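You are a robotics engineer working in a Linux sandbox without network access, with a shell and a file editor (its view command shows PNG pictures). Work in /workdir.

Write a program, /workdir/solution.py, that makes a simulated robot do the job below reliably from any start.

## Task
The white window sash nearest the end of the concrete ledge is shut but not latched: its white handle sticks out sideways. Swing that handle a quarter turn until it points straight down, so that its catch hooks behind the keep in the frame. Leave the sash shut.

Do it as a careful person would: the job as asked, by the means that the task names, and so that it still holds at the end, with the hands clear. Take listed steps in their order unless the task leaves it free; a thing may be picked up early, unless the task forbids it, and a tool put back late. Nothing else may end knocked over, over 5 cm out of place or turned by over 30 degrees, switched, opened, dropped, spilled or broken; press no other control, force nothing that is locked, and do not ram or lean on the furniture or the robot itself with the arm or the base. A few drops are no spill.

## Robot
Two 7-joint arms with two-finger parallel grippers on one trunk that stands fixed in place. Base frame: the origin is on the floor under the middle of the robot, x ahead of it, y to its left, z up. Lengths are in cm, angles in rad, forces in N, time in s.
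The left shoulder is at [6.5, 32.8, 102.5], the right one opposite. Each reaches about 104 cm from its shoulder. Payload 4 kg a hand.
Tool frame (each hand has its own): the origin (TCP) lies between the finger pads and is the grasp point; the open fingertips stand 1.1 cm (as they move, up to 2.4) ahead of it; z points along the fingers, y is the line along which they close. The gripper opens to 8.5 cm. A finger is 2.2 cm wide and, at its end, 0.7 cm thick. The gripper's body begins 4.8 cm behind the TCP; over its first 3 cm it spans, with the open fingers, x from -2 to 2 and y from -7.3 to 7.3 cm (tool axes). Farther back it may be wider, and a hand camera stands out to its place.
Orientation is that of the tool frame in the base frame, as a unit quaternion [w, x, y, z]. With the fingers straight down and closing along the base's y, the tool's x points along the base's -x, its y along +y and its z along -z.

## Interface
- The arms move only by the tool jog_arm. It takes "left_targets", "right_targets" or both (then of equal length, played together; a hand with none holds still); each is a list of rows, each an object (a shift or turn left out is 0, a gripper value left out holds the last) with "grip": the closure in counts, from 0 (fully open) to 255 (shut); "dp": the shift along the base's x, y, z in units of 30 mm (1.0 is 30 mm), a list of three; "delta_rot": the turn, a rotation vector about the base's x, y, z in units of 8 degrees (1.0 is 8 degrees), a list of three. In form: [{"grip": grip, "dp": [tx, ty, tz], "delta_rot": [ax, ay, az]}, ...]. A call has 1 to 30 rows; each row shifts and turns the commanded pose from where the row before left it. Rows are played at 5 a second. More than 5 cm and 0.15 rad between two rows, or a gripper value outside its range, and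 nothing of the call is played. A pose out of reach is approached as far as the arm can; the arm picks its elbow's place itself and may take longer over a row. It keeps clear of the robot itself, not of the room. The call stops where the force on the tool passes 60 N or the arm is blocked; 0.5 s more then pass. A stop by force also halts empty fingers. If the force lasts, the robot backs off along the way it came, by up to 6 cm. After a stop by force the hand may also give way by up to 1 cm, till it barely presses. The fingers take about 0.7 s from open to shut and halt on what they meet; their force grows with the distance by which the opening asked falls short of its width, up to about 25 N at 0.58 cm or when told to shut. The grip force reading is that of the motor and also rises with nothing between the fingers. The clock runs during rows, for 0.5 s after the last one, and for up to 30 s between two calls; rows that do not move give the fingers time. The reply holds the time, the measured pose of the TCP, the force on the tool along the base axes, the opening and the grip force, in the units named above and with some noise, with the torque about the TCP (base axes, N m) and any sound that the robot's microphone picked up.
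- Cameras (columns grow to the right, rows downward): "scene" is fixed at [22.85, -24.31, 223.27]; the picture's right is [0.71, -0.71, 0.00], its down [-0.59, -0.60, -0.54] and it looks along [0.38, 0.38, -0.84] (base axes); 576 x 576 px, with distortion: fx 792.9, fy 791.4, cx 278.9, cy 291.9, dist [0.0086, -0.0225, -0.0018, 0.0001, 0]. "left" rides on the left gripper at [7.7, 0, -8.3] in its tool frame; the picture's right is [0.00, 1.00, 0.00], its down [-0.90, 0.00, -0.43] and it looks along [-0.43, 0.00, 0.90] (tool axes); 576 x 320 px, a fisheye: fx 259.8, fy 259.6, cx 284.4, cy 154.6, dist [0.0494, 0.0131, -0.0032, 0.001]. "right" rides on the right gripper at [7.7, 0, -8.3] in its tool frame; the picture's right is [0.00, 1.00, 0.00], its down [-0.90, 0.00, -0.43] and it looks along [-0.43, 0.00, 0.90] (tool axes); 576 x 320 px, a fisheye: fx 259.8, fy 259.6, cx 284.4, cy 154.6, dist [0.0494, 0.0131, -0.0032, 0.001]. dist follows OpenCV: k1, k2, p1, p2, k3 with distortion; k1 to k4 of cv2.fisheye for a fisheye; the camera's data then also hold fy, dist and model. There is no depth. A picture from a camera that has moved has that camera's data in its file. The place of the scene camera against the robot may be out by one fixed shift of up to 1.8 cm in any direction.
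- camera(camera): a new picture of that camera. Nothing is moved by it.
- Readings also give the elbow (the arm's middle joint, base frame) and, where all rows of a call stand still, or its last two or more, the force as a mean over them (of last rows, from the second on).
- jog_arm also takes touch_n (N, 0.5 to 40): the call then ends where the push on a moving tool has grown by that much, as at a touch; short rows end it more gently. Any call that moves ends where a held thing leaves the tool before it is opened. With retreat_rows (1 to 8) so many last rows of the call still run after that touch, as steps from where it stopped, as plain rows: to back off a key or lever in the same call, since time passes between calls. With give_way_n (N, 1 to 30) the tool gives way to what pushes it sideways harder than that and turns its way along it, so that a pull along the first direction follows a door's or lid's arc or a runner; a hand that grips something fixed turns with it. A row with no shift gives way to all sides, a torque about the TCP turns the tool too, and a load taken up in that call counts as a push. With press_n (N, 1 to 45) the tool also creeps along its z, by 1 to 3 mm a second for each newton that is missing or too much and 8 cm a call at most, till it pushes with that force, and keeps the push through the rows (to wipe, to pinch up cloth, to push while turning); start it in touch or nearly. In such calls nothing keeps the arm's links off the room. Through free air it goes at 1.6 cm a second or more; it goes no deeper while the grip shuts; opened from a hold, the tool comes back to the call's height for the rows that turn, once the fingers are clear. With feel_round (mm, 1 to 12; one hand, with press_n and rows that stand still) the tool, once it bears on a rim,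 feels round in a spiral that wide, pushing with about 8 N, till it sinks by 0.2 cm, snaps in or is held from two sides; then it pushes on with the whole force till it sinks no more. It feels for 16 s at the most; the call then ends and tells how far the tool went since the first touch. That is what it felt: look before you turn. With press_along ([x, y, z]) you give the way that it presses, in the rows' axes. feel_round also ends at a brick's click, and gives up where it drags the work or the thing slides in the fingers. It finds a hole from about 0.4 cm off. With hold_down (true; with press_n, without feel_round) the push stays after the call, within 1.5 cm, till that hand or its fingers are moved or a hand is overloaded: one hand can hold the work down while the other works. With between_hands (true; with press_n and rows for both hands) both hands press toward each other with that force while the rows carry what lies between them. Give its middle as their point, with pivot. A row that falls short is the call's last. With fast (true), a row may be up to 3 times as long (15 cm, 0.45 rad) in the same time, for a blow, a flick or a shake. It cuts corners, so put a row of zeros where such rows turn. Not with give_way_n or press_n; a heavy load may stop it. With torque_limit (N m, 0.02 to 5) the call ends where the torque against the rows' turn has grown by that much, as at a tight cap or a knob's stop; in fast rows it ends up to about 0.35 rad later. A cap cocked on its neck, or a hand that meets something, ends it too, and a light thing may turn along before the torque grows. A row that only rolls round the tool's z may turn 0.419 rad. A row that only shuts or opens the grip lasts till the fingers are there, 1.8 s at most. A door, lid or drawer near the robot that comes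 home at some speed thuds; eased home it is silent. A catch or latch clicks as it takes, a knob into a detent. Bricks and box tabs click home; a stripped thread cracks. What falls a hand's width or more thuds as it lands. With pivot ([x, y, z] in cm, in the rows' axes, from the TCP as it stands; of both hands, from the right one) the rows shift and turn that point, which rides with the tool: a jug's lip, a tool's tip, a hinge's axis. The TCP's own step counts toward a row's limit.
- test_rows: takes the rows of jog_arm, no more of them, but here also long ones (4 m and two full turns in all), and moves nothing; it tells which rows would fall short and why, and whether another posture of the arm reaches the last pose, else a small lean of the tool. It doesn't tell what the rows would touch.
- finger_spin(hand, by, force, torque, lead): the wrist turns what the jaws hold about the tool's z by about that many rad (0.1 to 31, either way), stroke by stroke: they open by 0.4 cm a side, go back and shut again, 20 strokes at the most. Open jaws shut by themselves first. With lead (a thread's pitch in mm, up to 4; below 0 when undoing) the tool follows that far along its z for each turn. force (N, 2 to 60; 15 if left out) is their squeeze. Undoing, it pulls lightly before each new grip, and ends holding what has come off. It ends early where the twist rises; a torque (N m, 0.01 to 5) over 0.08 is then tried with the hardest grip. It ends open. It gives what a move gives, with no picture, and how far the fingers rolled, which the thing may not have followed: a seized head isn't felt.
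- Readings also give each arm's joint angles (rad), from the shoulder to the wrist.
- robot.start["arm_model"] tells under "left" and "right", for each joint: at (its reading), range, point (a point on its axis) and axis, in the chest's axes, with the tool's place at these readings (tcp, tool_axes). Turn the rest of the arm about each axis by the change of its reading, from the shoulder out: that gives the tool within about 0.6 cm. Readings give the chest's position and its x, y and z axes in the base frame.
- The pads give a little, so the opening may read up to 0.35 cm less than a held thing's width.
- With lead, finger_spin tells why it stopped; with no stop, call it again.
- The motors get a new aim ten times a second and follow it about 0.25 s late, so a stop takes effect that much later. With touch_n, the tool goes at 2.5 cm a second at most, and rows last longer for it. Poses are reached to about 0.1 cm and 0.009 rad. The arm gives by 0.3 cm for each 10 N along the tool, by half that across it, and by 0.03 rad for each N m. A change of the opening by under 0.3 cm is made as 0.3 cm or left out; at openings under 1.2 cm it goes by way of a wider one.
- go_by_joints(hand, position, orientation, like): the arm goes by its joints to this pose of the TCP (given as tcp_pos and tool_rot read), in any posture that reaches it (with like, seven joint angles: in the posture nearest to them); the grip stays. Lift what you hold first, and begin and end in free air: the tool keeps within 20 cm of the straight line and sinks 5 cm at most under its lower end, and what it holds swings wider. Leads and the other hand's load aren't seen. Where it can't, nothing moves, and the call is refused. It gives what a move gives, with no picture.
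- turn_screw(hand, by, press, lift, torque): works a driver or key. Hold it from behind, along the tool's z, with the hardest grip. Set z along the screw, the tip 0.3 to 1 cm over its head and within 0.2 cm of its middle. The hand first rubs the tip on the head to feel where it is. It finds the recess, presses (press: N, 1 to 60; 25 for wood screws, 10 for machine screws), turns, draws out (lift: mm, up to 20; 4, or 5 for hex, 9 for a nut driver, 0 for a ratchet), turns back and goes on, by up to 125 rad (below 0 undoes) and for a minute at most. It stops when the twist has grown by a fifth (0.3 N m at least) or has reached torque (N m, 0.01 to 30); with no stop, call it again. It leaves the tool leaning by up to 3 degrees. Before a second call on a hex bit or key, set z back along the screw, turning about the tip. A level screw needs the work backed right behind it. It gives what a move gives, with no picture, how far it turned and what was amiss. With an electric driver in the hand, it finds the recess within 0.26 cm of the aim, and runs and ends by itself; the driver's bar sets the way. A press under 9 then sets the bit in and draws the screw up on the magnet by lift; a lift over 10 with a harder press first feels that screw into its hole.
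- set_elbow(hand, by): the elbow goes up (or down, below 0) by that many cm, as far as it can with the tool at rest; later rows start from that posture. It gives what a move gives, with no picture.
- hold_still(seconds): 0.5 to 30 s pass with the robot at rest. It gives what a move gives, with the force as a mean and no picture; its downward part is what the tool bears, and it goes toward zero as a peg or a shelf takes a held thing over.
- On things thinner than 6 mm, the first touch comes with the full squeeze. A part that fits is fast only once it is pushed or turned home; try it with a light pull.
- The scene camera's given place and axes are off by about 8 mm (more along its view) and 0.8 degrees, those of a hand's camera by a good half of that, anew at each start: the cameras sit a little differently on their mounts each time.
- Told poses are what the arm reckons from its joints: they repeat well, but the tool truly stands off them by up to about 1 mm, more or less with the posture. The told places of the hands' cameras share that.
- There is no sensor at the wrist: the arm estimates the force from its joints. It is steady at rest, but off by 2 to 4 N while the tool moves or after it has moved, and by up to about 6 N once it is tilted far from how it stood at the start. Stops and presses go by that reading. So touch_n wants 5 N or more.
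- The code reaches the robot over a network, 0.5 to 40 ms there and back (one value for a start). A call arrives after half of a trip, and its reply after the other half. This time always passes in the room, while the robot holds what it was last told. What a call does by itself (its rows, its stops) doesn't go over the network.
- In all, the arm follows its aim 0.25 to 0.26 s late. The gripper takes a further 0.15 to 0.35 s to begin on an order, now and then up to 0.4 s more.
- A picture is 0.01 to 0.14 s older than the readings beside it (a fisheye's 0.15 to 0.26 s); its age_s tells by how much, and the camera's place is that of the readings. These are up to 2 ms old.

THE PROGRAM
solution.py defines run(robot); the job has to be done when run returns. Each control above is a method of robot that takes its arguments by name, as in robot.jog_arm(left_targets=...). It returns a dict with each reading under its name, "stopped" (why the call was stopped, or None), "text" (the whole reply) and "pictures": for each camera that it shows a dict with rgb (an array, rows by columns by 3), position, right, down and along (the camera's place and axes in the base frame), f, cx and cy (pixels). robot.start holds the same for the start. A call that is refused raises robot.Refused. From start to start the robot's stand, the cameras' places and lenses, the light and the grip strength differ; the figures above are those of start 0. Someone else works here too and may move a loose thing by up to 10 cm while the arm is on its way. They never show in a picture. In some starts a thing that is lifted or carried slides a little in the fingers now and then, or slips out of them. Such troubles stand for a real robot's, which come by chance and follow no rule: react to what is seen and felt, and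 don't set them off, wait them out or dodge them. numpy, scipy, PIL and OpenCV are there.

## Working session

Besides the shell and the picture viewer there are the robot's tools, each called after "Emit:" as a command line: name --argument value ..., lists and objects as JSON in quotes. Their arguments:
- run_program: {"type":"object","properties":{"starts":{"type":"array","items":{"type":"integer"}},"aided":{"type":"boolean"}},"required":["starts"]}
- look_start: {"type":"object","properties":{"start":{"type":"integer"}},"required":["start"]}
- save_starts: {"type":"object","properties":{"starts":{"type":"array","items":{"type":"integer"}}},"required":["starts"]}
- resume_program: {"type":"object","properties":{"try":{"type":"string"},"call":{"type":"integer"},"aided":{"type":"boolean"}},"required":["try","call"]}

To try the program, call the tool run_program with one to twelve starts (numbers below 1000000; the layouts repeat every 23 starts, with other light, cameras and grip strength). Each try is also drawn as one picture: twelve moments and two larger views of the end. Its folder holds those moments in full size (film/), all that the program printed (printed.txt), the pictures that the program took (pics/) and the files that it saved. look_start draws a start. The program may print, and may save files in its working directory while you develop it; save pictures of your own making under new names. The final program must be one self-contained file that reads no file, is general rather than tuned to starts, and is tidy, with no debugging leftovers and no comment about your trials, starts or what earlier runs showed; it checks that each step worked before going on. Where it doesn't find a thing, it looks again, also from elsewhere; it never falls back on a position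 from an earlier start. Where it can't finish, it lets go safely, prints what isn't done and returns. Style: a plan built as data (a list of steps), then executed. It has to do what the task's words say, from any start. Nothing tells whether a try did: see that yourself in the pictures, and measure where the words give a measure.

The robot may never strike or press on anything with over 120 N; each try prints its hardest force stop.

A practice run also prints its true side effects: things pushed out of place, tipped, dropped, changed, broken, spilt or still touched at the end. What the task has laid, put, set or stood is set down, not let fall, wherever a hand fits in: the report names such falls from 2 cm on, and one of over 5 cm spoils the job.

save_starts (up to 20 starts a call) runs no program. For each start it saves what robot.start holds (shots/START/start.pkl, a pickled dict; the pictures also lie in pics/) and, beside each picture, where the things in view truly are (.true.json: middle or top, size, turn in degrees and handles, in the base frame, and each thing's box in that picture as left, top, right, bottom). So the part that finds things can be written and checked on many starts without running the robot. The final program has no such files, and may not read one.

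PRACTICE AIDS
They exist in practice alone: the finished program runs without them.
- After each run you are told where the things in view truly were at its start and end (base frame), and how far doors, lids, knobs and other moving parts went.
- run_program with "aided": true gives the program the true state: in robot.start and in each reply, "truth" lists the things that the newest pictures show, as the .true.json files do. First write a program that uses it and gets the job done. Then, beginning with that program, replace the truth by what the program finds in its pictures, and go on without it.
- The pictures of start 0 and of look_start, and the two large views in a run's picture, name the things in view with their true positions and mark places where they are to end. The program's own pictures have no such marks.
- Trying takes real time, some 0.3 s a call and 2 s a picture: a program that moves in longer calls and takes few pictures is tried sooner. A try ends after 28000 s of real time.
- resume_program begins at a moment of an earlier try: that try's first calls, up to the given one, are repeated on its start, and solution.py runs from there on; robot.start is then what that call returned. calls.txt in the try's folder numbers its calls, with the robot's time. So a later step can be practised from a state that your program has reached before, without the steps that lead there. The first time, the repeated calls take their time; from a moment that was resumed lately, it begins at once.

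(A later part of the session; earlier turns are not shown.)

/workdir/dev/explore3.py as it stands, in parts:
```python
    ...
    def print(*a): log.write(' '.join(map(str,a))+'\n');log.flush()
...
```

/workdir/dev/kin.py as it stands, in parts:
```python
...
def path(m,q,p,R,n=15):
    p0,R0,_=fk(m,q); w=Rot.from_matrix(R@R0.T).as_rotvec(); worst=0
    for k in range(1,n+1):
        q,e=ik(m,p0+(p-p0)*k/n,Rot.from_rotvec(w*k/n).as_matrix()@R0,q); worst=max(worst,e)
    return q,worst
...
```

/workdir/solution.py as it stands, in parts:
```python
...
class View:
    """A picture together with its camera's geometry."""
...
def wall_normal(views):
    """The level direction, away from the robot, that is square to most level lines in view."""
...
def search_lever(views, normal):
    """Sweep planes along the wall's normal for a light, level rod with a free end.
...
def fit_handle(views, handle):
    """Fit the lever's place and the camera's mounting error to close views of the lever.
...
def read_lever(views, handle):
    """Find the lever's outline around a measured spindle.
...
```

View /workdir/runs/018_start103/film.png

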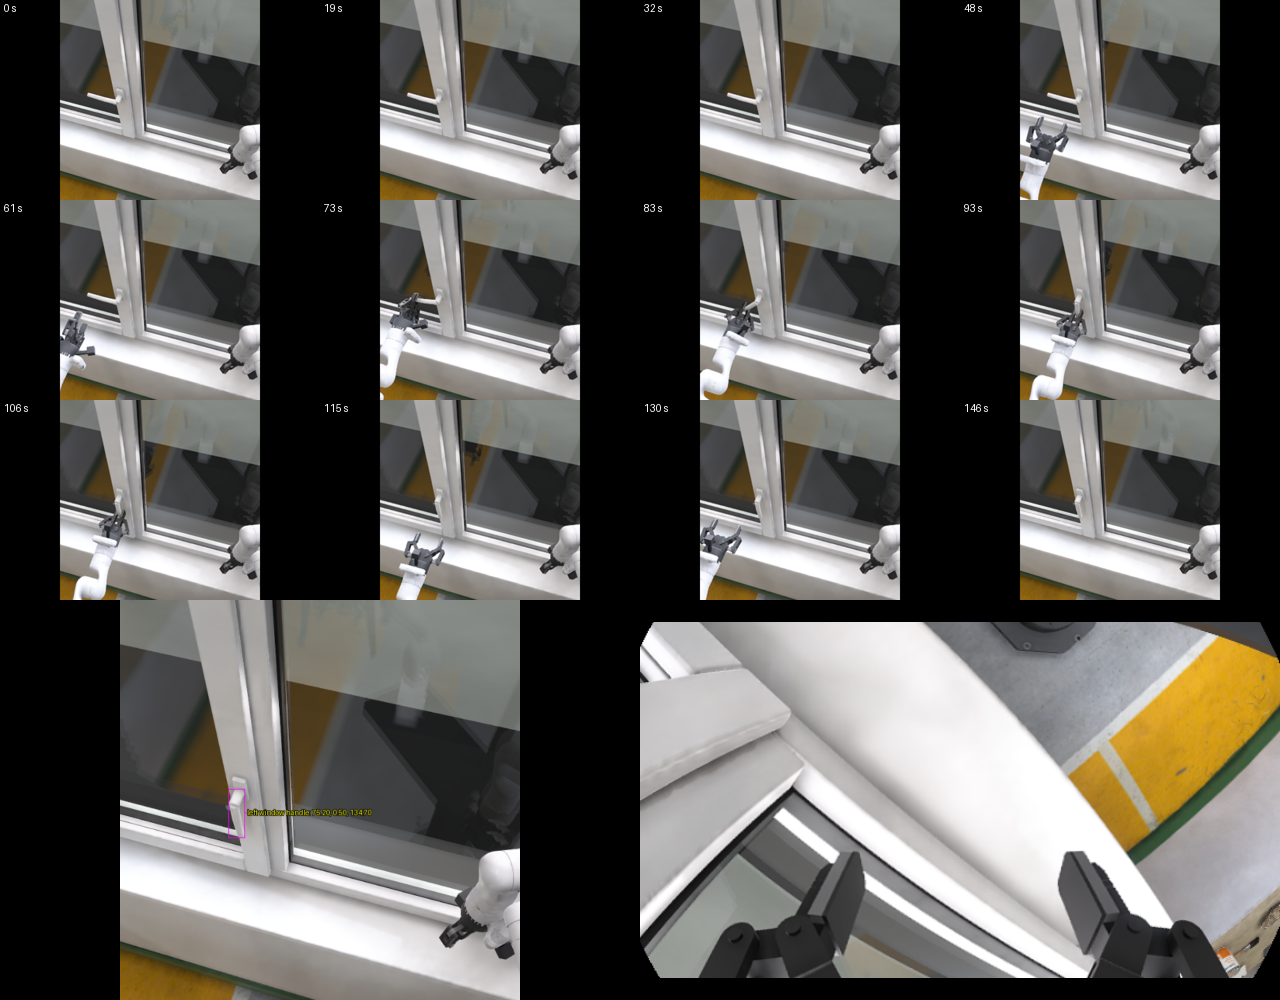

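Emit:
run_program --starts '[2412,4713,7014,23115,46116,69117,230118,460119,690120,920121,11622,555555]'

```text
start 2412: the program ran to its end; ended at 133 s after 44 calls; force stops 0; side effects: none; picture: runs/019_start2412/film.png
truly, at the start (base frame, cm): left window handle middle [74.7, -0.1, 138.8], turned to 90.0 degrees (shut 0.0, open 90.0)
truly, at the end (base frame, cm): left window handle middle [71.7, -3.1, 134.7], turned to 0.0 degrees (shut 0.0, open 90.0)
truly, parts that move: left window handle turns from 0 (shut) to 90 (open) degrees: 90 at the start, -0 to 90 on the way, 0 at the end; right window handle turns from 0 (shut) to 90 (open) degrees: 0 at the start, 0 to 0 on the way, 0 at the end; left window sash turns from 0 (shut) to 80 (open) degrees: 0 at the start, 0 to 0 on the way, 0 at the end
Done: the handle points straight down and the sash is shut.

start 4713: the program ran to its end; ended at 134 s after 44 calls; force stops 0; side effects: none; picture: runs/019_start4713/film.png
truly, at the start (base frame, cm): left window handle middle [74.7, -0.1, 138.8], turned to 90.0 degrees (shut 0.0, open 90.0)
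truly, at the end (base frame, cm): left window handle middle [71.7, -3.1, 134.7], turned to 0.0 degrees (shut 0.0, open 90.0)
truly, parts that move: left window handle turns from 0 (shut) to 90 (open) degrees: 90 at the start, -0 to 90 on the way, 0 at the end; right window handle turns from 0 (shut) to 90 (open) degrees: 0 at the start, 0 to 0 on the way, 0 at the end; left window sash turns from 0 (shut) to 80 (open) degrees: 0 at the start, 0 to 0 on the way, 0 at the end
Done: the handle points straight down and the sash is shut.

start 7014: the program ran to its end; ended at 136 s after 44 calls; force stops 0; side effects: none; picture: runs/019_start7014/film.png
truly, at the start (base frame, cm): left window handle middle [74.7, -0.1, 138.8], turned to 90.0 degrees (shut 0.0, open 90.0)
truly, at the end (base frame, cm): left window handle middle [71.7, -3.1, 134.7], turned to 0.0 degrees (shut 0.0, open 90.0)
truly, parts that move: left window handle turns from 0 (shut) to 90 (open) degrees: 90 at the start, -0 to 90 on the way, 0 at the end; right window handle turns from 0 (shut) to 90 (open) degrees: 0 at the start, 0 to 0 on the way, 0 at the end; left window sash turns from 0 (shut) to 80 (open) degrees: 0 at the start, 0 to 0 on the way, 0 at the end
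Done: the handle points straight down and the sash is shut.

start 23115: the program ran to its end; ended at 135 s after 44 calls; force stops 0; side effects: none; picture: runs/019_start23115/film.png
truly, at the start (base frame, cm): left window handle middle [71.1, -3.6, 138.8], turned to 90.0 degrees (shut 0.0, open 90.0)
truly, at the end (base frame, cm): left window handle middle [68.2, -6.6, 134.7], turned to 0.0 degrees (shut 0.0, open 90.0)
truly, parts that move: left window handle turns from 0 (shut) to 90 (open) degrees: 90 at the start, -0 to 90 on the way, 0 at the end; right window handle turns from 0 (shut) to 90 (open) degrees: 0 at the start, 0 to 0 on the way, 0 at the end; left window sash turns from 0 (shut) to 80 (open) degrees: 0 at the start, 0 to 0 on the way, 0 at the end
Done: the handle points straight down and the sash is shut.

start 46116: the program ran to its end; ended at 147 s after 45 calls; force stops 0; side effects: none; picture: runs/019_start46116/film.png
truly, at the start (base frame, cm): left window handle middle [78.2, 3.4, 138.8], turned to 90.0 degrees (shut 0.0, open 90.0)
truly, at the end (base frame, cm): left window handle middle [75.2, 0.5, 134.7], turned to 0.0 degrees (shut 0.0, open 90.0)
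truly, parts that move: left window handle turns from 0 (shut) to 90 (open) degrees: 90 at the start, -0 to 90 on the way, 0 at the end; right window handle turns from 0 (shut) to 90 (open) degrees: 0 at the start, 0 to 0 on the way, 0 at the end; left window sash turns from 0 (shut) to 80 (open) degrees: 0 at the start, 0 to 0 on the way, 0 at the end
Done: the handle points straight down and the sash is shut.

start 69117: the program ran to its end; ended at 136 s after 45 calls; force stops 0; side effects: none; picture: runs/019_start69117/film.png
truly, at the start (base frame, cm): left window handle middle [74.7, -0.1, 138.8], turned to 90.0 degrees (shut 0.0, open 90.0)
truly, at the end (base frame, cm): left window handle middle [71.7, -3.1, 134.7], turned to 0.0 degrees (shut 0.0, open 90.0)
truly, parts that move: left window handle turns from 0 (shut) to 90 (open) degrees: 90 at the start, -0 to 90 on the way, 0 at the end; right window handle turns from 0 (shut) to 90 (open) degrees: 0 at the start, 0 to 0 on the way, 0 at the end; left window sash turns from 0 (shut) to 80 (open) degrees: 0 at the start, 0 to 0 on the way, 0 at the end
Done: the handle points straight down and the sash is shut.

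start 230118: the program ran to its end; ended at 134 s after 44 calls; force stops 0; side effects: none; picture: runs/019_start230118/film.png
truly, at the start (base frame, cm): left window handle middle [71.1, -3.6, 138.8], turned to 90.0 degrees (shut 0.0, open 90.0)
truly, at the end (base frame, cm): left window handle middle [68.2, -6.6, 134.7], turned to 0.0 degrees (shut 0.0, open 90.0)
truly, parts that move: left window handle turns from 0 (shut) to 90 (open) degrees: 90 at the start, -0 to 90 on the way, 0 at the end; right window handle turns from 0 (shut) to 90 (open) degrees: 0 at the start, 0 to 0 on the way, 0 at the end; left window sash turns from 0 (shut) to 80 (open) degrees: 0 at the start, 0 to 0 on the way, 0 at the end
Done: the handle points straight down and the sash is shut.

start 460119: the program ran to its end; ended at 145 s after 45 calls; force stops 0; side effects: none; picture: runs/019_start460119/film.png
truly, at the start (base frame, cm): left window handle middle [78.2, 3.4, 138.8], turned to 90.0 degrees (shut 0.0, open 90.0)
truly, at the end (base frame, cm): left window handle middle [75.2, 0.5, 134.7], turned to 0.0 degrees (shut 0.0, open 90.0)
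truly, parts that move: left window handle turns from 0 (shut) to 90 (open) degrees: 90 at the start, -0 to 90 on the way, 0 at the end; right window handle turns from 0 (shut) to 90 (open) degrees: 0 at the start, 0 to 0 on the way, 0 at the end; left window sash turns from 0 (shut) to 80 (open) degrees: 0 at the start, 0 to 0.1 on the way, 0 at the end
Done: the handle points straight down and the sash is shut.

start 690120: the program ran to its end; ended at 138 s after 45 calls; force stops 0; side effects: none; picture: runs/019_start690120/film.png
truly, at the start (base frame, cm): left window handle middle [74.7, -0.1, 138.8], turned to 90.0 degrees (shut 0.0, open 90.0)
truly, at the end (base frame, cm): left window handle middle [71.7, -3.1, 134.7], turned to 0.0 degrees (shut 0.0, open 90.0)
truly, parts that move: left window handle turns from 0 (shut) to 90 (open) degrees: 90 at the start, -0 to 90 on the way, 0 at the end; right window handle turns from 0 (shut) to 90 (open) degrees: 0 at the start, 0 to 0 on the way, 0 at the end; left window sash turns from 0 (shut) to 80 (open) degrees: 0 at the start, 0 to 0 on the way, 0 at the end
Done: the handle points straight down and the sash is shut.

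start 920121: the program ran to its end; ended at 136 s after 45 calls; force stops 0; side effects: none; picture: runs/019_start920121/film.png
truly, at the start (base frame, cm): left window handle middle [71.1, -3.6, 138.8], turned to 90.0 degrees (shut 0.0, open 90.0)
truly, at the end (base frame, cm): left window handle middle [68.2, -6.6, 134.7], turned to 0.0 degrees (shut 0.0, open 90.0)
truly, parts that move: left window handle turns from 0 (shut) to 90 (open) degrees: 90 at the start, -0 to 90 on the way, 0 at the end; right window handle turns from 0 (shut) to 90 (open) degrees: 0 at the start, 0 to 0 on the way, 0 at the end; left window sash turns from 0 (shut) to 80 (open) degrees: 0 at the start, 0 to 0.1 on the way, 0 at the end
Done: the handle points straight down and the sash is shut.

start 11622: the program ran to its end; ended at 145 s after 45 calls; force stops 0; side effects: none; picture: runs/019_start11622/film.png
truly, at the start (base frame, cm): left window handle middle [78.2, 3.4, 138.8], turned to 90.0 degrees (shut 0.0, open 90.0)
truly, at the end (base frame, cm): left window handle middle [75.2, 0.5, 134.7], turned to 0.0 degrees (shut 0.0, open 90.0)
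truly, parts that move: left window handle turns from 0 (shut) to 90 (open) degrees: 90 at the start, -0 to 90 on the way, 0 at the end; right window handle turns from 0 (shut) to 90 (open) degrees: 0 at the start, 0 to 0 on the way, 0 at the end; left window sash turns from 0 (shut) to 80 (open) degrees: 0 at the start, 0 to 0.1 on the way, 0 at the end
Done: the handle points straight down and the sash is shut.

start 555555: the program ran to its end; ended at 218 s after 62 calls; force stops 0; side effects: none; picture: runs/019_start555555/film.png
truly, at the start (base frame, cm): left window handle middle [78.2, 3.4, 138.8], turned to 90.0 degrees (shut 0.0, open 90.0)
truly, at the end (base frame, cm): left window handle middle [75.2, 0.5, 134.7], turned to 0.0 degrees (shut 0.0, open 90.0)
truly, parts that move: left window handle turns from 0 (shut) to 90 (open) degrees: 90 at the start, -0 to 90 on the way, 0 at the end; right window handle turns from 0 (shut) to 90 (open) degrees: 0 at the start, 0 to 0 on the way, 0 at the end; left window sash turns from 0 (shut) to 80 (open) degrees: 0 at the start, 0 to 0 on the way, 0 at the end
Could not swing the lever down: the move ended early (stopped in row 10 (left hand): the arm was blocked (hand on something outside); the commanded pose is now the measured one)
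Done: the handle points straight down and the sash is shut.
```

```bash
cd /workdir && cmp solution.py dev/final.py && echo same && ls runs/019_start555555 && cat runs/019_start555555/printed.txt && cat runs/019_start555555/calls.txt | cut -c1-300
```

```text
same
calls.txt
film
film.png
pics
printed.txt
solution.py
Could not swing the lever down: the move ended early (stopped in row 10 (left hand): the arm was blocked (hand on something outside); the commanded pose is now the measured one)
Done: the handle points straight down and the sash is shut.
1 12.9 s go_by_joints
2 17.5 s set_elbow
3 19.0 s jog_arm
4 19.0 s camera
5 25.5 s jog_arm
6 25.5 s camera
7 32.0 s jog_arm
8 32.0 s camera
9 48.2 s jog_arm
10 48.2 s camera
11 52.0 s jog_arm
12 52.0 s camera
13 55.5 s jog_arm
14 55.6 s camera
15 57.4 s jog_arm
16 57.4 s camera
17 60.4 s jog_arm
18 60.4 s test_rows
19 65.7 s jog_arm
20 67.4 s jog_arm
21 69.9 s jog_arm
22 72.5 s jog_arm
23 75.0 s jog_arm
24 77.5 s jog_arm
25 80.0 s jog_arm
26 82.8 s jog_arm
27 85.4 s jog_arm
28 88.0 s jog_arm
29 90.5 s jog_arm
30 93.0 s jog_arm
31 95.5 s jog_arm
32 98.0 s jog_arm
33 100.5 s jog_arm
34 103.1 s jog_arm
35 106.1 s jog_arm
36 108.2 s jog_arm
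37 109.9 s jog_arm
38 115.3 s jog_arm
39 130.2 s jog_arm
40 145.3 s jog_arm
41 145.3 s camera
42 149.0 s jog_arm
43 149.1 s camera
44 156.0 s jog_arm
45 156.0 s camera
46 161.8 s jog_arm
47 161.8 s test_rows
48 167.1 s jog_arm
49 169.4 s jog_arm
50 171.9 s jog_arm
51 174.4 s jog_arm
52 176.9 s jog_arm
53 179.0 s jog_arm
54 181.2 s jog_arm
55 186.6 s jog_arm
56 190.9 s jog_arm
57 190.9 s camera
58 194.7 s jog_arm
59 194.7 s camera
60 201.6 s jog_arm
61 201.6 s camera
62 217.6 s jog_arm
```

```bash
cd /workdir && cat solution.py
```

```text
"""Latch a window sash: find its sideways handle, grip it and swing it straight down.

The left hand does the work and its camera does the seeing; the right arm stays still.
Lengths are in cm and forces in N. Angles are in rad, except in the tables of stands.
"""
from contextlib import suppress
from dataclasses import dataclass, field, replace

import cv2
import numpy as np
from scipy.ndimage import gaussian_filter1d, map_coordinates
from scipy.optimize import least_squares
from scipy.spatial.transform import Rotation

UP = np.array([0.0, 0.0, 1.0])
DEGREE = np.pi / 180
DOWN = 90 * DEGREE

# The lever is a tapered rod that stands off the sash on a spindle.
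LEVER_LENGTH = 12.0
ROOT_RADIUS, TIP_RADIUS = 0.98, 0.78
OVER_GLASS = 5.0                # from here to its tip the sideways lever lies before the pane
GRIP_STATION = 9.5              # where it is held, from the spindle
GRIP_WIDTHS = (1.0, 2.6)        # openings that mean it is between the pads

# Seeing.
EDGE_BLUR = 0.05
MOUNT_SPREAD = np.array([0.3, 0.3, 0.4, 0.007, 0.007, 0.007])  # hand camera's shift and turn
GRAIN = 0.02                    # of the pictures, in log brightness
LEAST_LIKENESS = 1.15           # the lever's contrast against the clutter around it
MOST_MISFIT = 2.5               # pixels
LEAST_CLARITY = 1.7             # of the lever's outline against other edges around the spindle
MOST_SLANT = 3 * DEGREE         # off straight down
MOST_AJAR = 1.5                 # as the camera tells it; the hand tells it more finely

# Moving.
POSTURE = np.array([1.2, -0.9, 0.85, 2.0, 0.0, 0.6, 0.6])  # leaves the wrist room for the swing
ELBOW_DROP = 19.0               # below the tool
STAND_OFF = 11.0                # from the lever, for looking and before gripping
TOUCH = 12.0                    # ends a move through free air
PRESS = 6.0                     # on the held lever, to keep the sash against its frame
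GIVE = 0.03                     # of the arm along the tool, for each newton
MOST_DRIFT = 0.5                # of the held lever along its spindle
STROKES = (2.5 * DEGREE, 10 * DEGREE)  # shortest and longest
MOST_PUSH = 48.0                # along the swing

# Sets of places to search from: (left, up) from the hand's place at the start.
LOOKOUTS = [[(0, 20), (-12, 27), (0, 34)],
            [(8, 36), (-6, 44), (-6, 30)],
            [(-12, 28), (-24, 34), (-16, 42)]]
# Stands before the spindle: (roll, dip in degrees; left, up). None is below the sideways lever,
# whose underside can be as dark as the pane. Rolls and dips bring out the camera's mounting error.
MEASURING_STANDS = [(90, -15, 4, 1), (90, 15, 9, 0), (0, 20, 8, 2), (0, 0, 8, 4)]
CHECKING_STANDS = [(90, 0, 0, -3), (90, 0, -7, -3), (90, 0, 8, -3)]
# One entry for each attempt: (left, up) by which its stands are moved.
ATTEMPTS = [(0, 0), (-1.5, 2), (1.5, 1), (0, 3)]


class Setback(Exception):
    """A step did not have its effect."""


def require(condition, trouble):
    if not condition:
        raise Setback(trouble)


# ---------------------------------------------------------------- geometry

def unit(vectors):
    return vectors / np.linalg.norm(vectors, axis=-1, keepdims=True)


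def spin(vector):
    """Rotation matrix of a rotation vector."""
    return Rotation.from_rotvec(vector).as_matrix()


def facing(normal, roll, dip=0.0):
    """Tool axes that point at the window and close across a lever whose angle is roll."""
    left = np.cross(UP, normal)
    return spin(dip * left) @ spin(-roll * normal) @ np.c_[-left, np.cross(left, normal), normal]


@dataclass(frozen=True)
class Handle:
    """Where the handle is believed to be."""

    root: np.ndarray        # where the lever's middle line meets the spindle
    normal: np.ndarray      # along the spindle, into the window
    angle: float = 0.0      # 0 is sideways, over the pane
    mount: np.ndarray = field(default_factory=lambda: np.zeros(6))  # the hand camera's error

    @property
    def left(self):
        return np.cross(UP, self.normal)

    @property
    def lever(self):
        return np.cos(self.angle) * self.left - np.sin(self.angle) * UP

    @property
    def swing(self):
        return np.cross(self.lever, self.normal)

    def point(self, station):
        """The lever's middle, so far from the spindle."""
        return self.root + np.multiply.outer(station, self.lever)

    def through(self, point):
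        """This handle with its lever turned toward a point."""
        offset = point - self.root
        return replace(self, angle=np.arctan2(-offset @ UP, offset @ self.left))

    def across(self, view):
        """The direction from one long edge of the lever to the other, as a view sees them."""
        return unit(np.cross(self.lever, self.root - view.position))


# ---------------------------------------------------------------- seeing

class View:
    """A picture together with its camera's geometry."""

    def __init__(self, picture):
        self.grey = cv2.cvtColor(picture["rgb"], cv2.COLOR_RGB2GRAY)
        self.log = np.log(self.grey.astype(np.float32) + 8)
        self.position = np.array(picture["position"], float)
        self.axes = np.array([picture["right"], picture["down"], picture["along"]], float)
        self.matrix = np.array([[picture["f"], 0, picture["cx"]],
                                [0, picture["fy"], picture["cy"]], [0, 0, 1]])
        self.dist = np.array(picture["dist"], float)
        self.fisheye = picture["model"] == "fisheye"

    def rays(self, pixels):
        """Base-frame directions of pixels."""
        undistort = cv2.fisheye.undistortPoints if self.fisheye else cv2.undistortPoints
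        flat = undistort(pixels.reshape(-1, 1, 2).astype(float), self.matrix, self.dist)[:, 0]
        return unit(np.c_[flat, np.ones(len(flat))] @ self.axes)

    def project(self, points, mount):
        """Pixels of base-frame points in a fisheye that is off by mount (shift, turn)."""
        local = ((points - self.position) @ self.axes.T - mount[:3]) @ spin(mount[3:])
        radius = np.hypot(local[..., 0], local[..., 1]) + 1e-9
        angle = np.arctan2(radius, local[..., 2])
        scale = angle * np.polyval([*self.dist[::-1], 1], angle ** 2) / radius
        return local[..., :2] * scale[..., None] * self.matrix.diagonal()[:2] + self.matrix[:2, 2]

    def sample(self, points, mount):
        """Log brightness at base-frame points; NaN outside the picture."""
        pixels = self.project(points, mount)
        return map_coordinates(self.log, [pixels[..., 1], pixels[..., 0]], order=1, cval=np.nan)

    def slopes(self, points, direction, offsets, mount):
        """Brightness gradient at each offset along a direction, as a mean over the points."""
        profile = self.sample(points[:, None] + np.outer(offsets, direction), mount).mean(axis=0)
        step = offsets[1] - offsets[0]
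        return np.nan_to_num(gaussian_filter1d(profile, EDGE_BLUR / step, order=1) / step)


def wall_normal(views):
    """The level direction, away from the robot, that is square to most level lines in view."""
    planes, lengths = [np.empty((0, 3))], [np.empty(0)]
    for view in views:
        lines = cv2.createLineSegmentDetector().detect(view.grey)[0]
        if lines is not None:
            starts, ends = lines[:, 0, :2], lines[:, 0, 2:]
            planes.append(unit(np.cross(view.rays(starts), view.rays(ends))))
            lengths.append(np.linalg.norm(ends - starts, axis=1))
    planes, lengths = np.concatenate(planes), np.concatenate(lengths)
    telling = (lengths > 25) & (np.abs(planes[:, 2]) > 0.05)
    require(telling.any(), "no lines of the window are in view")
    planes, lengths = planes[telling], lengths[telling]
    bearings = np.arange(-90, 90, 0.1) * DEGREE
    normals = np.c_[np.cos(bearings), np.sin(bearings), np.zeros_like(bearings)]
    misfit = np.cross(UP, normals) @ planes.T / (0.01 + 0.6 / lengths)
    return normals[np.argmax(np.exp(-0.5 * misfit ** 2) @ lengths)]


def search_lever(views, normal):
    """Sweep planes along the wall's normal for a light, level rod with a free end.

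    Returns the handle that all views agree on best, and how like a lever it looks.
    """
    cell, cells = 0.4, np.array([250, 200])
    focal, half = 300.0, np.array([420, 300])
    left = np.cross(UP, normal)
    columns, rows = np.meshgrid(np.arange(-half[0], half[0]), np.arange(-half[1], half[1]))
    rays = focal * normal - columns[..., None] * left - rows[..., None] * UP
    square_on = [np.nan_to_num(view.sample(view.position + rays, np.zeros(6))) for view in views]

    def at(image, right, down):
        return np.roll(image, (-round(down / cell), -round(right / cell)), axis=(0, 1))

    def likeness(view, image, centre):
        """For a tip at each cell: the rod's weakest contrast, against the clutter around it."""
        offset = centre - view.position
        zoom = focal / (offset @ normal)
        corner = half - zoom * (np.array([offset @ left, offset @ UP]) + cell * cells / 2)
        plane = cv2.warpAffine(image, np.c_[zoom * cell * np.eye(2), corner], cells.tolist(),
                               flags=cv2.INTER_LINEAR | cv2.WARP_INVERSE_MAP)
        variance = cv2.blur(plane ** 2, (22, 11)) - cv2.blur(plane, (22, 11)) ** 2
        plane = cv2.blur(plane, (5, 3))
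        rod = plane - np.maximum(at(plane, 0, -1.6), at(plane, 0, 1.6))
        contrasts = [at(rod, inward, 0) for inward in (1.2, 3.2, 5.2)]
        contrasts.append(at(plane, 1.2, 0) - at(plane, -1.2, 0))
        return np.min(contrasts, axis=0) / np.sqrt(at(variance, 2, 0) + GRAIN ** 2)

    middle = np.mean([view.position for view in views], axis=0)
    candidates = []
    for depth in np.arange(25.0, 90.0):
        centre = middle + depth * normal
        seen = [likeness(view, image, centre) for view, image in zip(views, square_on)]
        score = (np.min(seen, axis=0) + np.mean(seen, axis=0)) / 2
        row, column = np.unravel_index(np.argmax(score), score.shape)
        right, down = cell * (np.array([column, row]) - cells / 2)
        root = centre - (right + LEVER_LENGTH) * left - down * UP
        candidates.append((Handle(root, normal), score[row, column]))
    return max(candidates, key=lambda candidate: candidate[1])


def edge_slopes(view, handle, stations, offsets):
    """The gradient across each long edge of the lever, were it displaced by the offsets."""
    across = handle.across(view)
    flank = np.outer(np.interp(stations, [0, LEVER_LENGTH], [ROOT_RADIUS, TIP_RADIUS]), across)
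    return [view.slopes(handle.point(stations) + side * flank, across, offsets, handle.mount)
            for side in (-1, 1)]


def sightings(view, handle, reach):
    """Stretches and the tip of the sideways lever, sought within reach of where they should be.

    Each is (station, offset from the lever's middle, pixel, the picture direction it fixes).
    """
    offsets = np.arange(-reach, reach, 0.02)
    across = handle.across(view)

    def sighting(station, offset, direction, shift):
        point = handle.point(station) + offset + shift * direction
        pixel, beside = view.project(np.array([point, point + 0.1 * direction]), handle.mount)
        return station, offset, pixel, unit(beside - pixel)

    found, shifts = [], []
    for stations in np.linspace(OVER_GLASS, LEVER_LENGTH - 0.8, 48).reshape(4, -1):
        upper, lower = edge_slopes(view, handle, stations, offsets)
        # Both edges tell the lever from other things; the lit upper one tells its exact place.
        rough = offsets[np.argmax(np.maximum(upper, 0) * np.maximum(-lower, 0))]
        shifts.append(offsets[np.argmax(upper * (np.abs(offsets - rough) < 0.4))])
        found.append(sighting(stations.mean(), np.zeros(3), across, shifts[-1]))

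    # The outline ends at that side of the tip's rim which seems to stand out farthest.
    tip = handle.point(LEVER_LENGTH)
    rim = TIP_RADIUS * np.cross(across, handle.lever)
    rim *= -np.sign(rim @ (tip - view.position)) * np.sign(handle.lever @ (tip - view.position))
    end = tip + rim + np.outer(np.median(shifts) + np.linspace(-0.2, 0.2, 5), across)
    shift = offsets[np.argmin(view.slopes(end, handle.lever, offsets, handle.mount))]
    return found + [sighting(LEVER_LENGTH, rim, handle.lever, shift)]


def fit_handle(views, handle):
    """Fit the lever's place and the camera's mounting error to close views of the lever.

    Returns the handle and the misfit that all but the worst few sightings stay under.
    """
    def varied(values):
        return replace(handle, root=values[:3], mount=values[3:])

    def misfits(values, seen):
        guess = varied(values)
        errors = [(view.project(guess.point(station) + offset, guess.mount) - pixel) @ direction
                  for view, (station, offset, pixel, direction) in seen]
        return np.r_[errors, guess.mount / MOUNT_SPREAD]

    for reach in (3.0, 1.5, 0.6):
        seen = [(view, found) for view in views for found in sightings(view, handle, reach)]
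        result = least_squares(misfits, np.r_[handle.root, handle.mount],
                               args=(seen,), loss="soft_l1", x_scale="jac")
        handle = varied(result.x)
    return handle, np.percentile(np.abs(result.fun), 92)


def read_lever(views, handle):
    """Find the lever's outline around a measured spindle.

    Returns its angle, how far it has come toward the room, and how clearly it stands out.
    """
    stations = np.linspace(2.0, LEVER_LENGTH - 0.8, 30)
    offsets = np.arange(-2.5, 2.5, 0.04)
    ajar, aside = (grid.ravel() for grid in np.meshgrid(np.arange(-1.0, 4.0, 0.05),
                                                        np.arange(-0.4, 0.41, 0.05)))
    candidates = []
    for angle in np.arange(-10, 100, 0.5) * DEGREE:
        guess = replace(handle, angle=angle)
        moves = np.outer(aside, guess.swing) - np.outer(ajar, guess.normal)
        strength = np.zeros(len(moves))
        for view in views:
            edges = gaussian_filter1d(np.abs(edge_slopes(view, guess, stations, offsets)), 1.5)
            strength += np.interp(moves @ guess.across(view), offsets, edges.prod(axis=0) ** 0.25)
        candidates.append((strength.max(), angle, ajar[np.argmax(strength)]))
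    strength, angle, gap = max(candidates)
    return angle, gap, strength / (np.median([candidate[0] for candidate in candidates]) + 1e-9)


# ---------------------------------------------------------------- moving

class Arm:
    """The left arm: its last readings and the pose that it was last told to take."""

    def __init__(self, robot):
        self.robot = robot
        self.cramped = True     # whether it needs a fresh posture
        self.note(robot.start)

    def note(self, reading, aim=None):
        """Take in a reply; without an aim, the arm is taken to aim at where it is."""
        self.position = np.array(reading["left_tcp_pos"])
        self.rotation = Rotation.from_quat(np.roll(reading["left_tool_rot"], -1)).as_matrix()
        self.force = np.array(reading["left_contact_force"])
        self.width = reading["left_gripper_width"]
        self.joints = np.array(reading["left_joint angles"])
        self.elbow = np.array(reading["left_elbow"])
        self.aim = aim or (self.position, self.rotation)

    @staticmethod
    def rows(start, goal, least=1):
        """Equal rows that lead from one pose to another."""
        shift = goal[0] - start[0]
        turn = Rotation.from_matrix(goal[1] @ start[1].T).as_rotvec()
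        count = int(np.ceil(max(least, np.linalg.norm(shift) / 4, np.linalg.norm(turn) / 0.13)))
        return count * [{"dp": (shift / count / 3).tolist(),
                         "delta_rot": (turn / count / (8 * DEGREE)).tolist()}]

    def check_reach(self, poses):
        """Make sure that the tool can pass through these poses from where it is."""
        rows = [row for leg in zip([self.aim, *poses], poses) for row in self.rows(*leg)]
        if "fall short" in self.robot.test_rows(left_targets=rows)["text"]:
            self.cramped = True
            raise Setback("the way is out of reach in this posture")

    def jog(self, position, rotation, least_rows=1, **limits):
        """Move the aim straight to a pose and let the arm come to rest."""
        rows = self.rows(self.aim, (position, rotation), least_rows) + 2 * [{}]
        reply = self.robot.jog_arm(left_targets=rows, **limits)
        trouble = reply["stopped"]
        if "out of reach" in reply["text"]:
            trouble, self.cramped = "out of reach", True
        self.note(reply, None if trouble else (position, rotation))
        require(not trouble, f"the move ended early ({trouble})")

    def travel(self, position, rotation):
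        """Go through free air, stopping at any touch."""
        self.jog(position, rotation, touch_n=TOUCH)
        require(np.linalg.norm(self.position - position) < 1.0, "the hand did not arrive")

    def take_posture(self, position, rotation):
        """Go to a pose by the joints and end with the elbow low and the wrist bent."""
        like = POSTURE.copy()
        if self.joints[2] < 0:      # the same posture, with the shoulder wound the other way
            like[:3] = like[0] - np.pi, -like[1], like[2] - np.pi
        orientation = np.roll(Rotation.from_matrix(rotation).as_quat(), 1)
        self.note(self.robot.go_by_joints(hand="left", position=position.tolist(),
                                          orientation=orientation.tolist(), like=like.tolist()))
        require(np.linalg.norm(self.position - position) < 1.0, "the hand did not arrive")
        lift = float(position[2] - ELBOW_DROP - self.elbow[2])
        if abs(lift) > 2:
            self.note(self.robot.set_elbow(hand="left", by=lift))
        self.cramped = False

    def grip(self, closure):
        self.note(self.robot.jog_arm(left_targets=[{"grip": closure}]), self.aim)

    def look_from(self, position, rotation):
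        self.travel(position, rotation)
        return View(self.robot.camera(camera="left")["pictures"]["left"])


# ---------------------------------------------------------------- the job

class Job:
    """The steps of the job and what they have learnt so far."""

    def __init__(self, robot):
        self.arm = Arm(robot)
        self.room_views = [View(picture) for picture in robot.start["pictures"].values()]
        self.home = self.arm.position
        self.attempt = 0
        self.normal = None
        self.handle = None
        self.measured = False
        self.near_window = False
        self.at_lever = False

    def plan(self):
        """The steps of one attempt, as (what it is for, action)."""
        if self.measured:
            locate = [("see how the lever stands", self.look_at_lever)]
        else:
            locate = [("find the sideways handle", self.find_handle),
                      ("measure the handle", self.measure_handle)]
        return [("turn the hand toward the window", self.face_window),
                *locate,
                ("grip the lever", self.grip_lever),
                ("swing the lever down", self.swing_lever),
                ("let go of the lever", self.let_go),
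                ("confirm that the sash is latched", self.check_latched),
                ("withdraw the hand", self.withdraw)]

    def lookout(self, left, up):
        return self.home + 4 * self.normal + left * np.cross(UP, self.normal) + up * UP

    def rest_pose(self):
        return self.lookout(*LOOKOUTS[0][0]), facing(self.normal, DOWN)

    def look_from_stands(self, stands):
        handle, views = self.handle, []
        self.near_window = True
        for roll, dip, *place in stands:
            left, up = np.add(place, ATTEMPTS[self.attempt])
            offset = spin(dip * DEGREE * handle.left) @ (up * UP - STAND_OFF * handle.normal)
            views.append(self.arm.look_from(handle.root + left * handle.left + offset,
                                            facing(handle.normal, roll * DEGREE, dip * DEGREE)))
        return views

    def face_window(self):
        self.normal = wall_normal(self.room_views)
        if self.arm.cramped:
            self.arm.take_posture(*self.rest_pose())

    def find_handle(self):
        for index in np.roll(range(len(LOOKOUTS)), -self.attempt):
            rotation = facing(self.normal, DOWN, dip=-15 * DEGREE)
            views = [self.arm.look_from(self.lookout(*place), rotation)
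                     for place in LOOKOUTS[index]]
            self.room_views += views
            self.normal = wall_normal(self.room_views)
            self.handle, likeness = search_lever(views, self.normal)
            if likeness > LEAST_LIKENESS:
                return
        raise Setback("no lever shows against the panes")

    def measure_handle(self):
        handle, misfit = fit_handle(self.look_from_stands(MEASURING_STANDS), self.handle)
        require(misfit < MOST_MISFIT and np.linalg.norm(handle.root - self.handle.root) < 5,
                "the close views do not agree on the lever")
        self.handle, self.measured = handle, True

    def look_at_lever(self):
        """Note the lever's angle; returns how far the sash stands ajar."""
        angle, ajar, clarity = read_lever(self.look_from_stands(CHECKING_STANDS), self.handle)
        require(clarity > LEAST_CLARITY, "the lever's outline is not clear")
        self.handle = replace(self.handle, angle=angle)
        return ajar

    def grip_lever(self):
        """Take the lever from the front, with one finger on each side of its swing."""
        arm, handle = self.arm, self.handle
        arc = [(replace(handle, angle=angle).point(GRIP_STATION), facing(handle.normal, angle))
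               for angle in np.linspace(handle.angle, DOWN, 7)]
        position, rotation = arc[0]
        arm.travel(position - STAND_OFF * handle.normal, rotation)
        arm.check_reach(arc)
        self.at_lever = True
        arm.travel(position, rotation)
        arm.grip(255)
        self.check_hold()

    def check_hold(self):
        require(GRIP_WIDTHS[0] < self.arm.width < GRIP_WIDTHS[1], "the lever is not in the grip")

    def swing_lever(self):
        """Lead the lever round in strokes that grow gentler, until it bears on its stop."""
        arm = self.arm
        tare, overreach, stalls = arm.force, 0.3, 0
        for _ in range(50):
            before = self.handle.through(arm.position)
            stroke = STROKES[0] if stalls else np.clip((DOWN - before.angle) / 2, *STROKES)
            goal = replace(before, angle=before.angle + stroke)
            # The arm is springy: keep the lead that it has taken up against the lever's friction,
            # and aim so far beyond the lever that the sash is pressed shut.
            lead = (arm.aim[0] - arm.position) @ before.swing
            missing = PRESS + (arm.force - tare) @ before.normal
            overreach = np.clip(overreach + GIVE * missing, 0.2, 0.9)
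            depth = min((arm.position - before.root) @ before.normal, MOST_DRIFT) + overreach
            arm.jog(goal.point(GRIP_STATION) + lead * goal.swing + depth * goal.normal,
                    facing(goal.normal, min(goal.angle, DOWN)), least_rows=8)

            after = self.handle = before.through(arm.position)
            self.check_hold()
            require((after.root - arm.position) @ after.normal < MOST_DRIFT, "the sash comes open")
            require(after.angle < DOWN + 8 * DEGREE, "the lever met no stop")
            stalls = stalls + 1 if after.angle - before.angle < 0.3 * stroke else 0
            # The farther from straight down it sticks, the harder it is tried.
            if stalls >= 2 + max(0, int((DOWN - after.angle) / DEGREE)):
                return
            require((tare - arm.force) @ after.swing < MOST_PUSH, "the lever is stuck")
        raise Setback("the lever does not come round")

    def let_go(self):
        """Ease off the push, open the fingers and draw them straight back from the lever."""
        if not self.at_lever:
            return
        arm, normal = self.arm, self.handle.normal
        lead = arm.aim[0] - arm.position
        with suppress(Setback):     # the fingers are to open in any case
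            arm.jog(arm.position + 0.05 * lead + 0.5 * (lead @ normal) * normal, arm.rotation,
                    least_rows=6)
        arm.grip(0)
        require(arm.width > 7, "the fingers did not open")
        gap = (self.handle.root - arm.position) @ normal
        arm.travel(arm.position - (STAND_OFF - gap) * normal, arm.rotation)
        self.at_lever = False

    def check_latched(self):
        ajar = self.look_at_lever()
        slant = abs(DOWN - self.handle.angle)
        require(slant < MOST_SLANT, f"the lever is {slant / DEGREE:.0f} degrees off straight down")
        require(ajar < MOST_AJAR, f"the sash stands {ajar:.1f} cm ajar")

    def withdraw(self):
        if self.near_window:
            self.arm.travel(*self.rest_pose())
            self.near_window = False

    def get_clear(self):
        self.let_go()
        self.withdraw()


def carry_out(robot, steps):
    """Run steps in order; returns the purpose of the one that failed, or None."""
    for purpose, action in steps:
        try:
            action()
        except (Setback, robot.Refused) as trouble:
            print(f"Could not {purpose}: {trouble}")
            return purpose
    return None


def run(robot):
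    job = Job(robot)
    for attempt in range(len(ATTEMPTS)):
        job.attempt = attempt
        failed = carry_out(robot, job.plan())
        if failed is None:
            print("Done: the handle points straight down and the sash is shut.")
            return
        if carry_out(robot, [("get the hand clear", job.get_clear)]):
            break
    print(f"Not done: latching the sash is unfinished, from the step to {failed} on.")
```

View /workdir/runs/019_start555555/film.png

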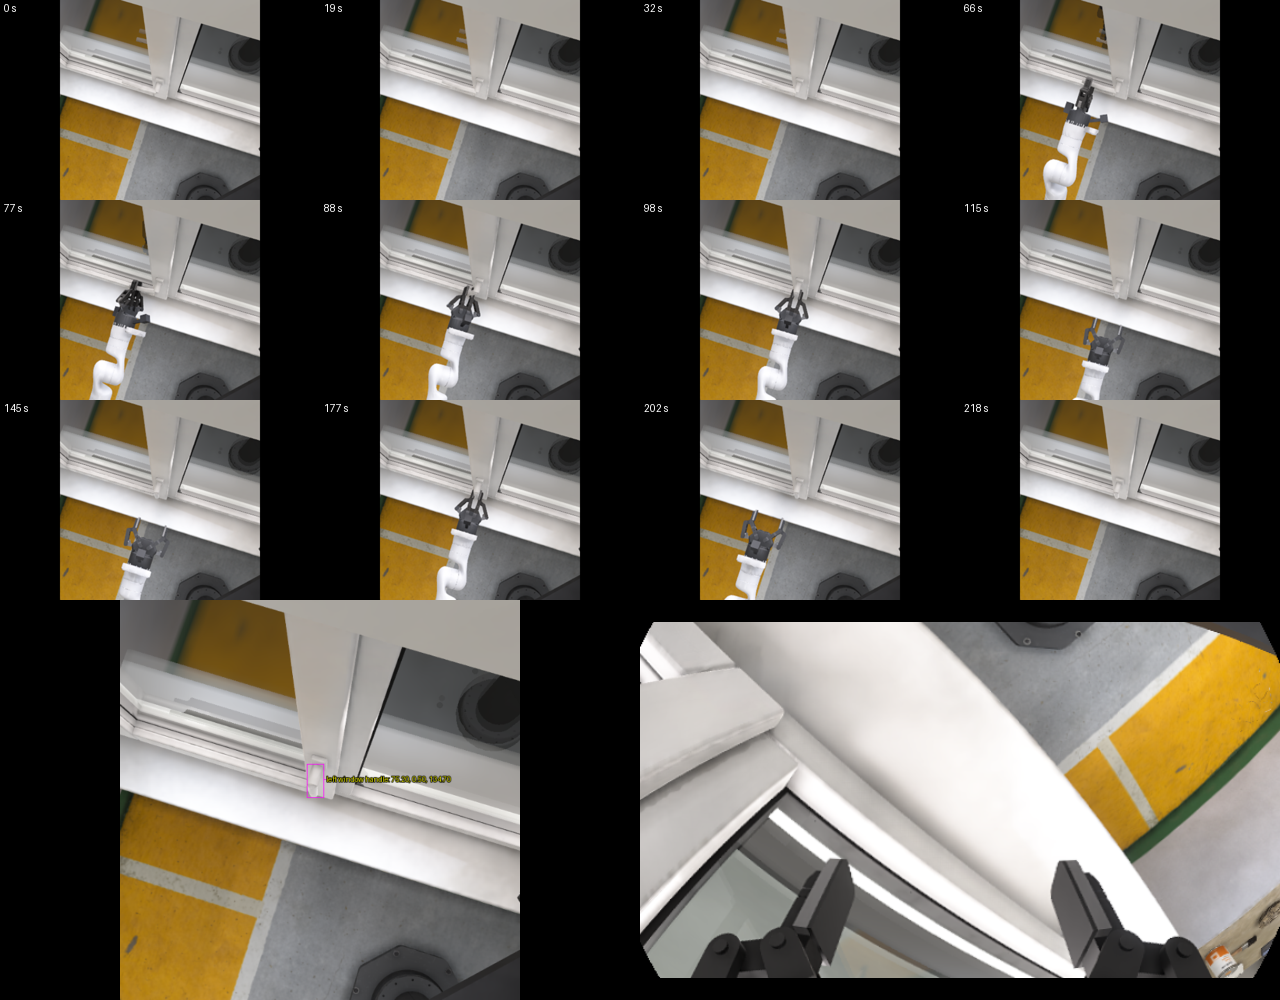

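```bash
cd /workdir && ls runs/019_start555555/pics | head -60; ls runs/019_start555555/film; ls dev | head -80; ls runs | tail -30
```

```text
000_left.json
000_left.png
000_right.json
000_right.png
000_scene.json
000_scene.png
006_left.json
006_left.png
009_left.json
009_left.png
012_left.json
012_left.png
015_left.json
015_left.png
017_left.json
017_left.png
020_left.json
020_left.png
022_left.json
022_left.png
058_left.json
058_left.png
060_left.json
060_left.png
063_left.json
063_left.png
078_left.json
078_left.png
080_left.json
080_left.png
083_left.json
083_left.png
00_0s.png
01_19s.png
02_32s.png
03_66s.png
04_77s.png
05_88s.png
06_98s.png
07_115s.png
08_145s.png
09_177s.png
10_202s.png
11_218s.png
explore1.py
explore2.py
explore3.py
faults.py
final.py
kin.py
light.py
mont.py
posture.py
rect.py
sets.py
sim.py
t1.py
t2.py
t3.py
t4.py
t5.py
t6.py
t7.py
t8.py
tagmont.py
tail.py
vision.py
vision_old.py
017_start10
017_start4
017_start6
017_start61
017_start7
017_start8
018_start100
018_start101
018_start102
018_start103
018_start104
018_start105
018_start106
018_start107
018_start108
018_start109
018_start110
018_start111
019_start11622
019_start230118
019_start23115
019_start2412
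019_start460119
019_start46116
019_start4713
019_start555555
019_start690120
019_start69117
019_start7014
019_start920121
```

```bash
cd /workdir && cat > dev/check555.py <<'E'
import sys, json, numpy as np, cv2
sys.path.insert(0,'/workdir')
import solution as S
d='runs/019_start555555/pics/'
def view(n):
    j=json.load(open(d+n+'_left.json')); j['rgb']=cv2.cvtColor(cv2.imread(d+n+'_left.png'),cv2.COLOR_BGR2RGB); return S.View(j)
def v0(c):
    j=json.load(open(d+'000_%s.json'%c)); j['rgb']=cv2.cvtColor(cv2.imread(d+'000_%s.png'%c),cv2.COLOR_BGR2RGB); return S.View(j)
room=[v0(c) for c in ('scene','left','right')]
look=[view(n) for n in ('006','009','012')]
nrm=S.wall_normal(room+look)
h,l=S.search_lever(look,nrm)
h,m=S.fit_handle([view(n) for n in ('015','017','020','022')],h)
print(h.root,l,m)
for names in (('058','060','063'),('078','080','083')):
    a,g,c=S.read_lever([view(n) for n in names],h)
    print(names,a/S.DEGREE,g,c)
ims=[cv2.imread(d+n+'_left.png') for n in ('058','060','063','078','080','083')]
cv2.imwrite('dev/m555.png',np.vstack([np.hstack(ims[:3]),np.hstack(ims[3:])]))
E
python dev/check555.py; rm -rf __pycache__; cat dev/tail.py
```

```text
[ 74.61905486   0.8615978  138.75960565] 1.7734776 0.5425613246961619
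('058', '060', '063') 90.5 -0.3499999999999994 3.473757300581711
('078', '080', '083') 90.0 -0.24999999999999933 3.538164984732214


# ======================= development logging (not part of the final program)
import pickle as _pickle, time as _time
_run = run
def run(robot):
    np.set_printoptions(precision=2, suppress=True, linewidth=200)
    log = open('log.txt', 'w')
    def L(*a): log.write(' '.join(map(str, a)) + '\n'); log.flush()
    t = (robot.start.get('truth') or [None])[0]
    N = np.array([1, -1, 0]) / 2 ** .5; U = np.cross(UP, N)
    def err(h): return np.array([U, N, UP]) @ (h.root - (np.array(t['pivot']) - 4.3 * N)) if t else h.root
    shots = []
    G = globals()
    vi = View.__init__
    def vinit(self, p): vi(self, p); shots.append(p)
    View.__init__ = vinit
    nt = Arm.note
    def note(self, r, aim=None):
        nt(self, r, aim)
        d = np.array([U, N, UP]) @ (self.position - np.array(t['pivot'])) if t else self.position
        known = ('time', 'left_', 'right_', 'chest', 'left joints')
        L(r['time'], r.get('stopped'), d, 'F', np.array([U, N, UP]) @ self.force, 'w', self.width, [x['now'] for x in r.get('truth', [])][:1],
          np.round(self.joints, 1), np.round(self.elbow), [l for l in r.get('text', '').split('\n') if not l.startswith(known)] if r['time'] else '')
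    Arm.note = note
    def wrap(name, show):
        f = G[name]
        def g(*a):
            t0 = _time.process_time(); r = f(*a); L('##', name, show(r), '%.1fs' % (_time.process_time() - t0)); return r
        G[name] = g
    wrap('search_lever', lambda r: (err(r[0]), 'contrast %.3f' % r[1], 'az %.2f' % (np.degrees(np.arctan2(r[0].normal[1], r[0].normal[0])) + 45)))
    wrap('fit_handle', lambda r: (err(r[0]), 'ang %.1f misfit %.2f' % (np.degrees(r[0].angle), r[1]), r[0].mount[:3], np.degrees(r[0].mount[3:])))
    wrap('read_lever', lambda r: 'ang %.1f ajar %.2f clarity %.2f' % (np.degrees(r[0]), r[1], r[2]))
    try:
        if 'EXTRA' in G: G['EXTRA'](robot, L)
        _run(robot)
    finally:
        _pickle.dump((t, shots), open('shots.pkl', 'wb'))
```

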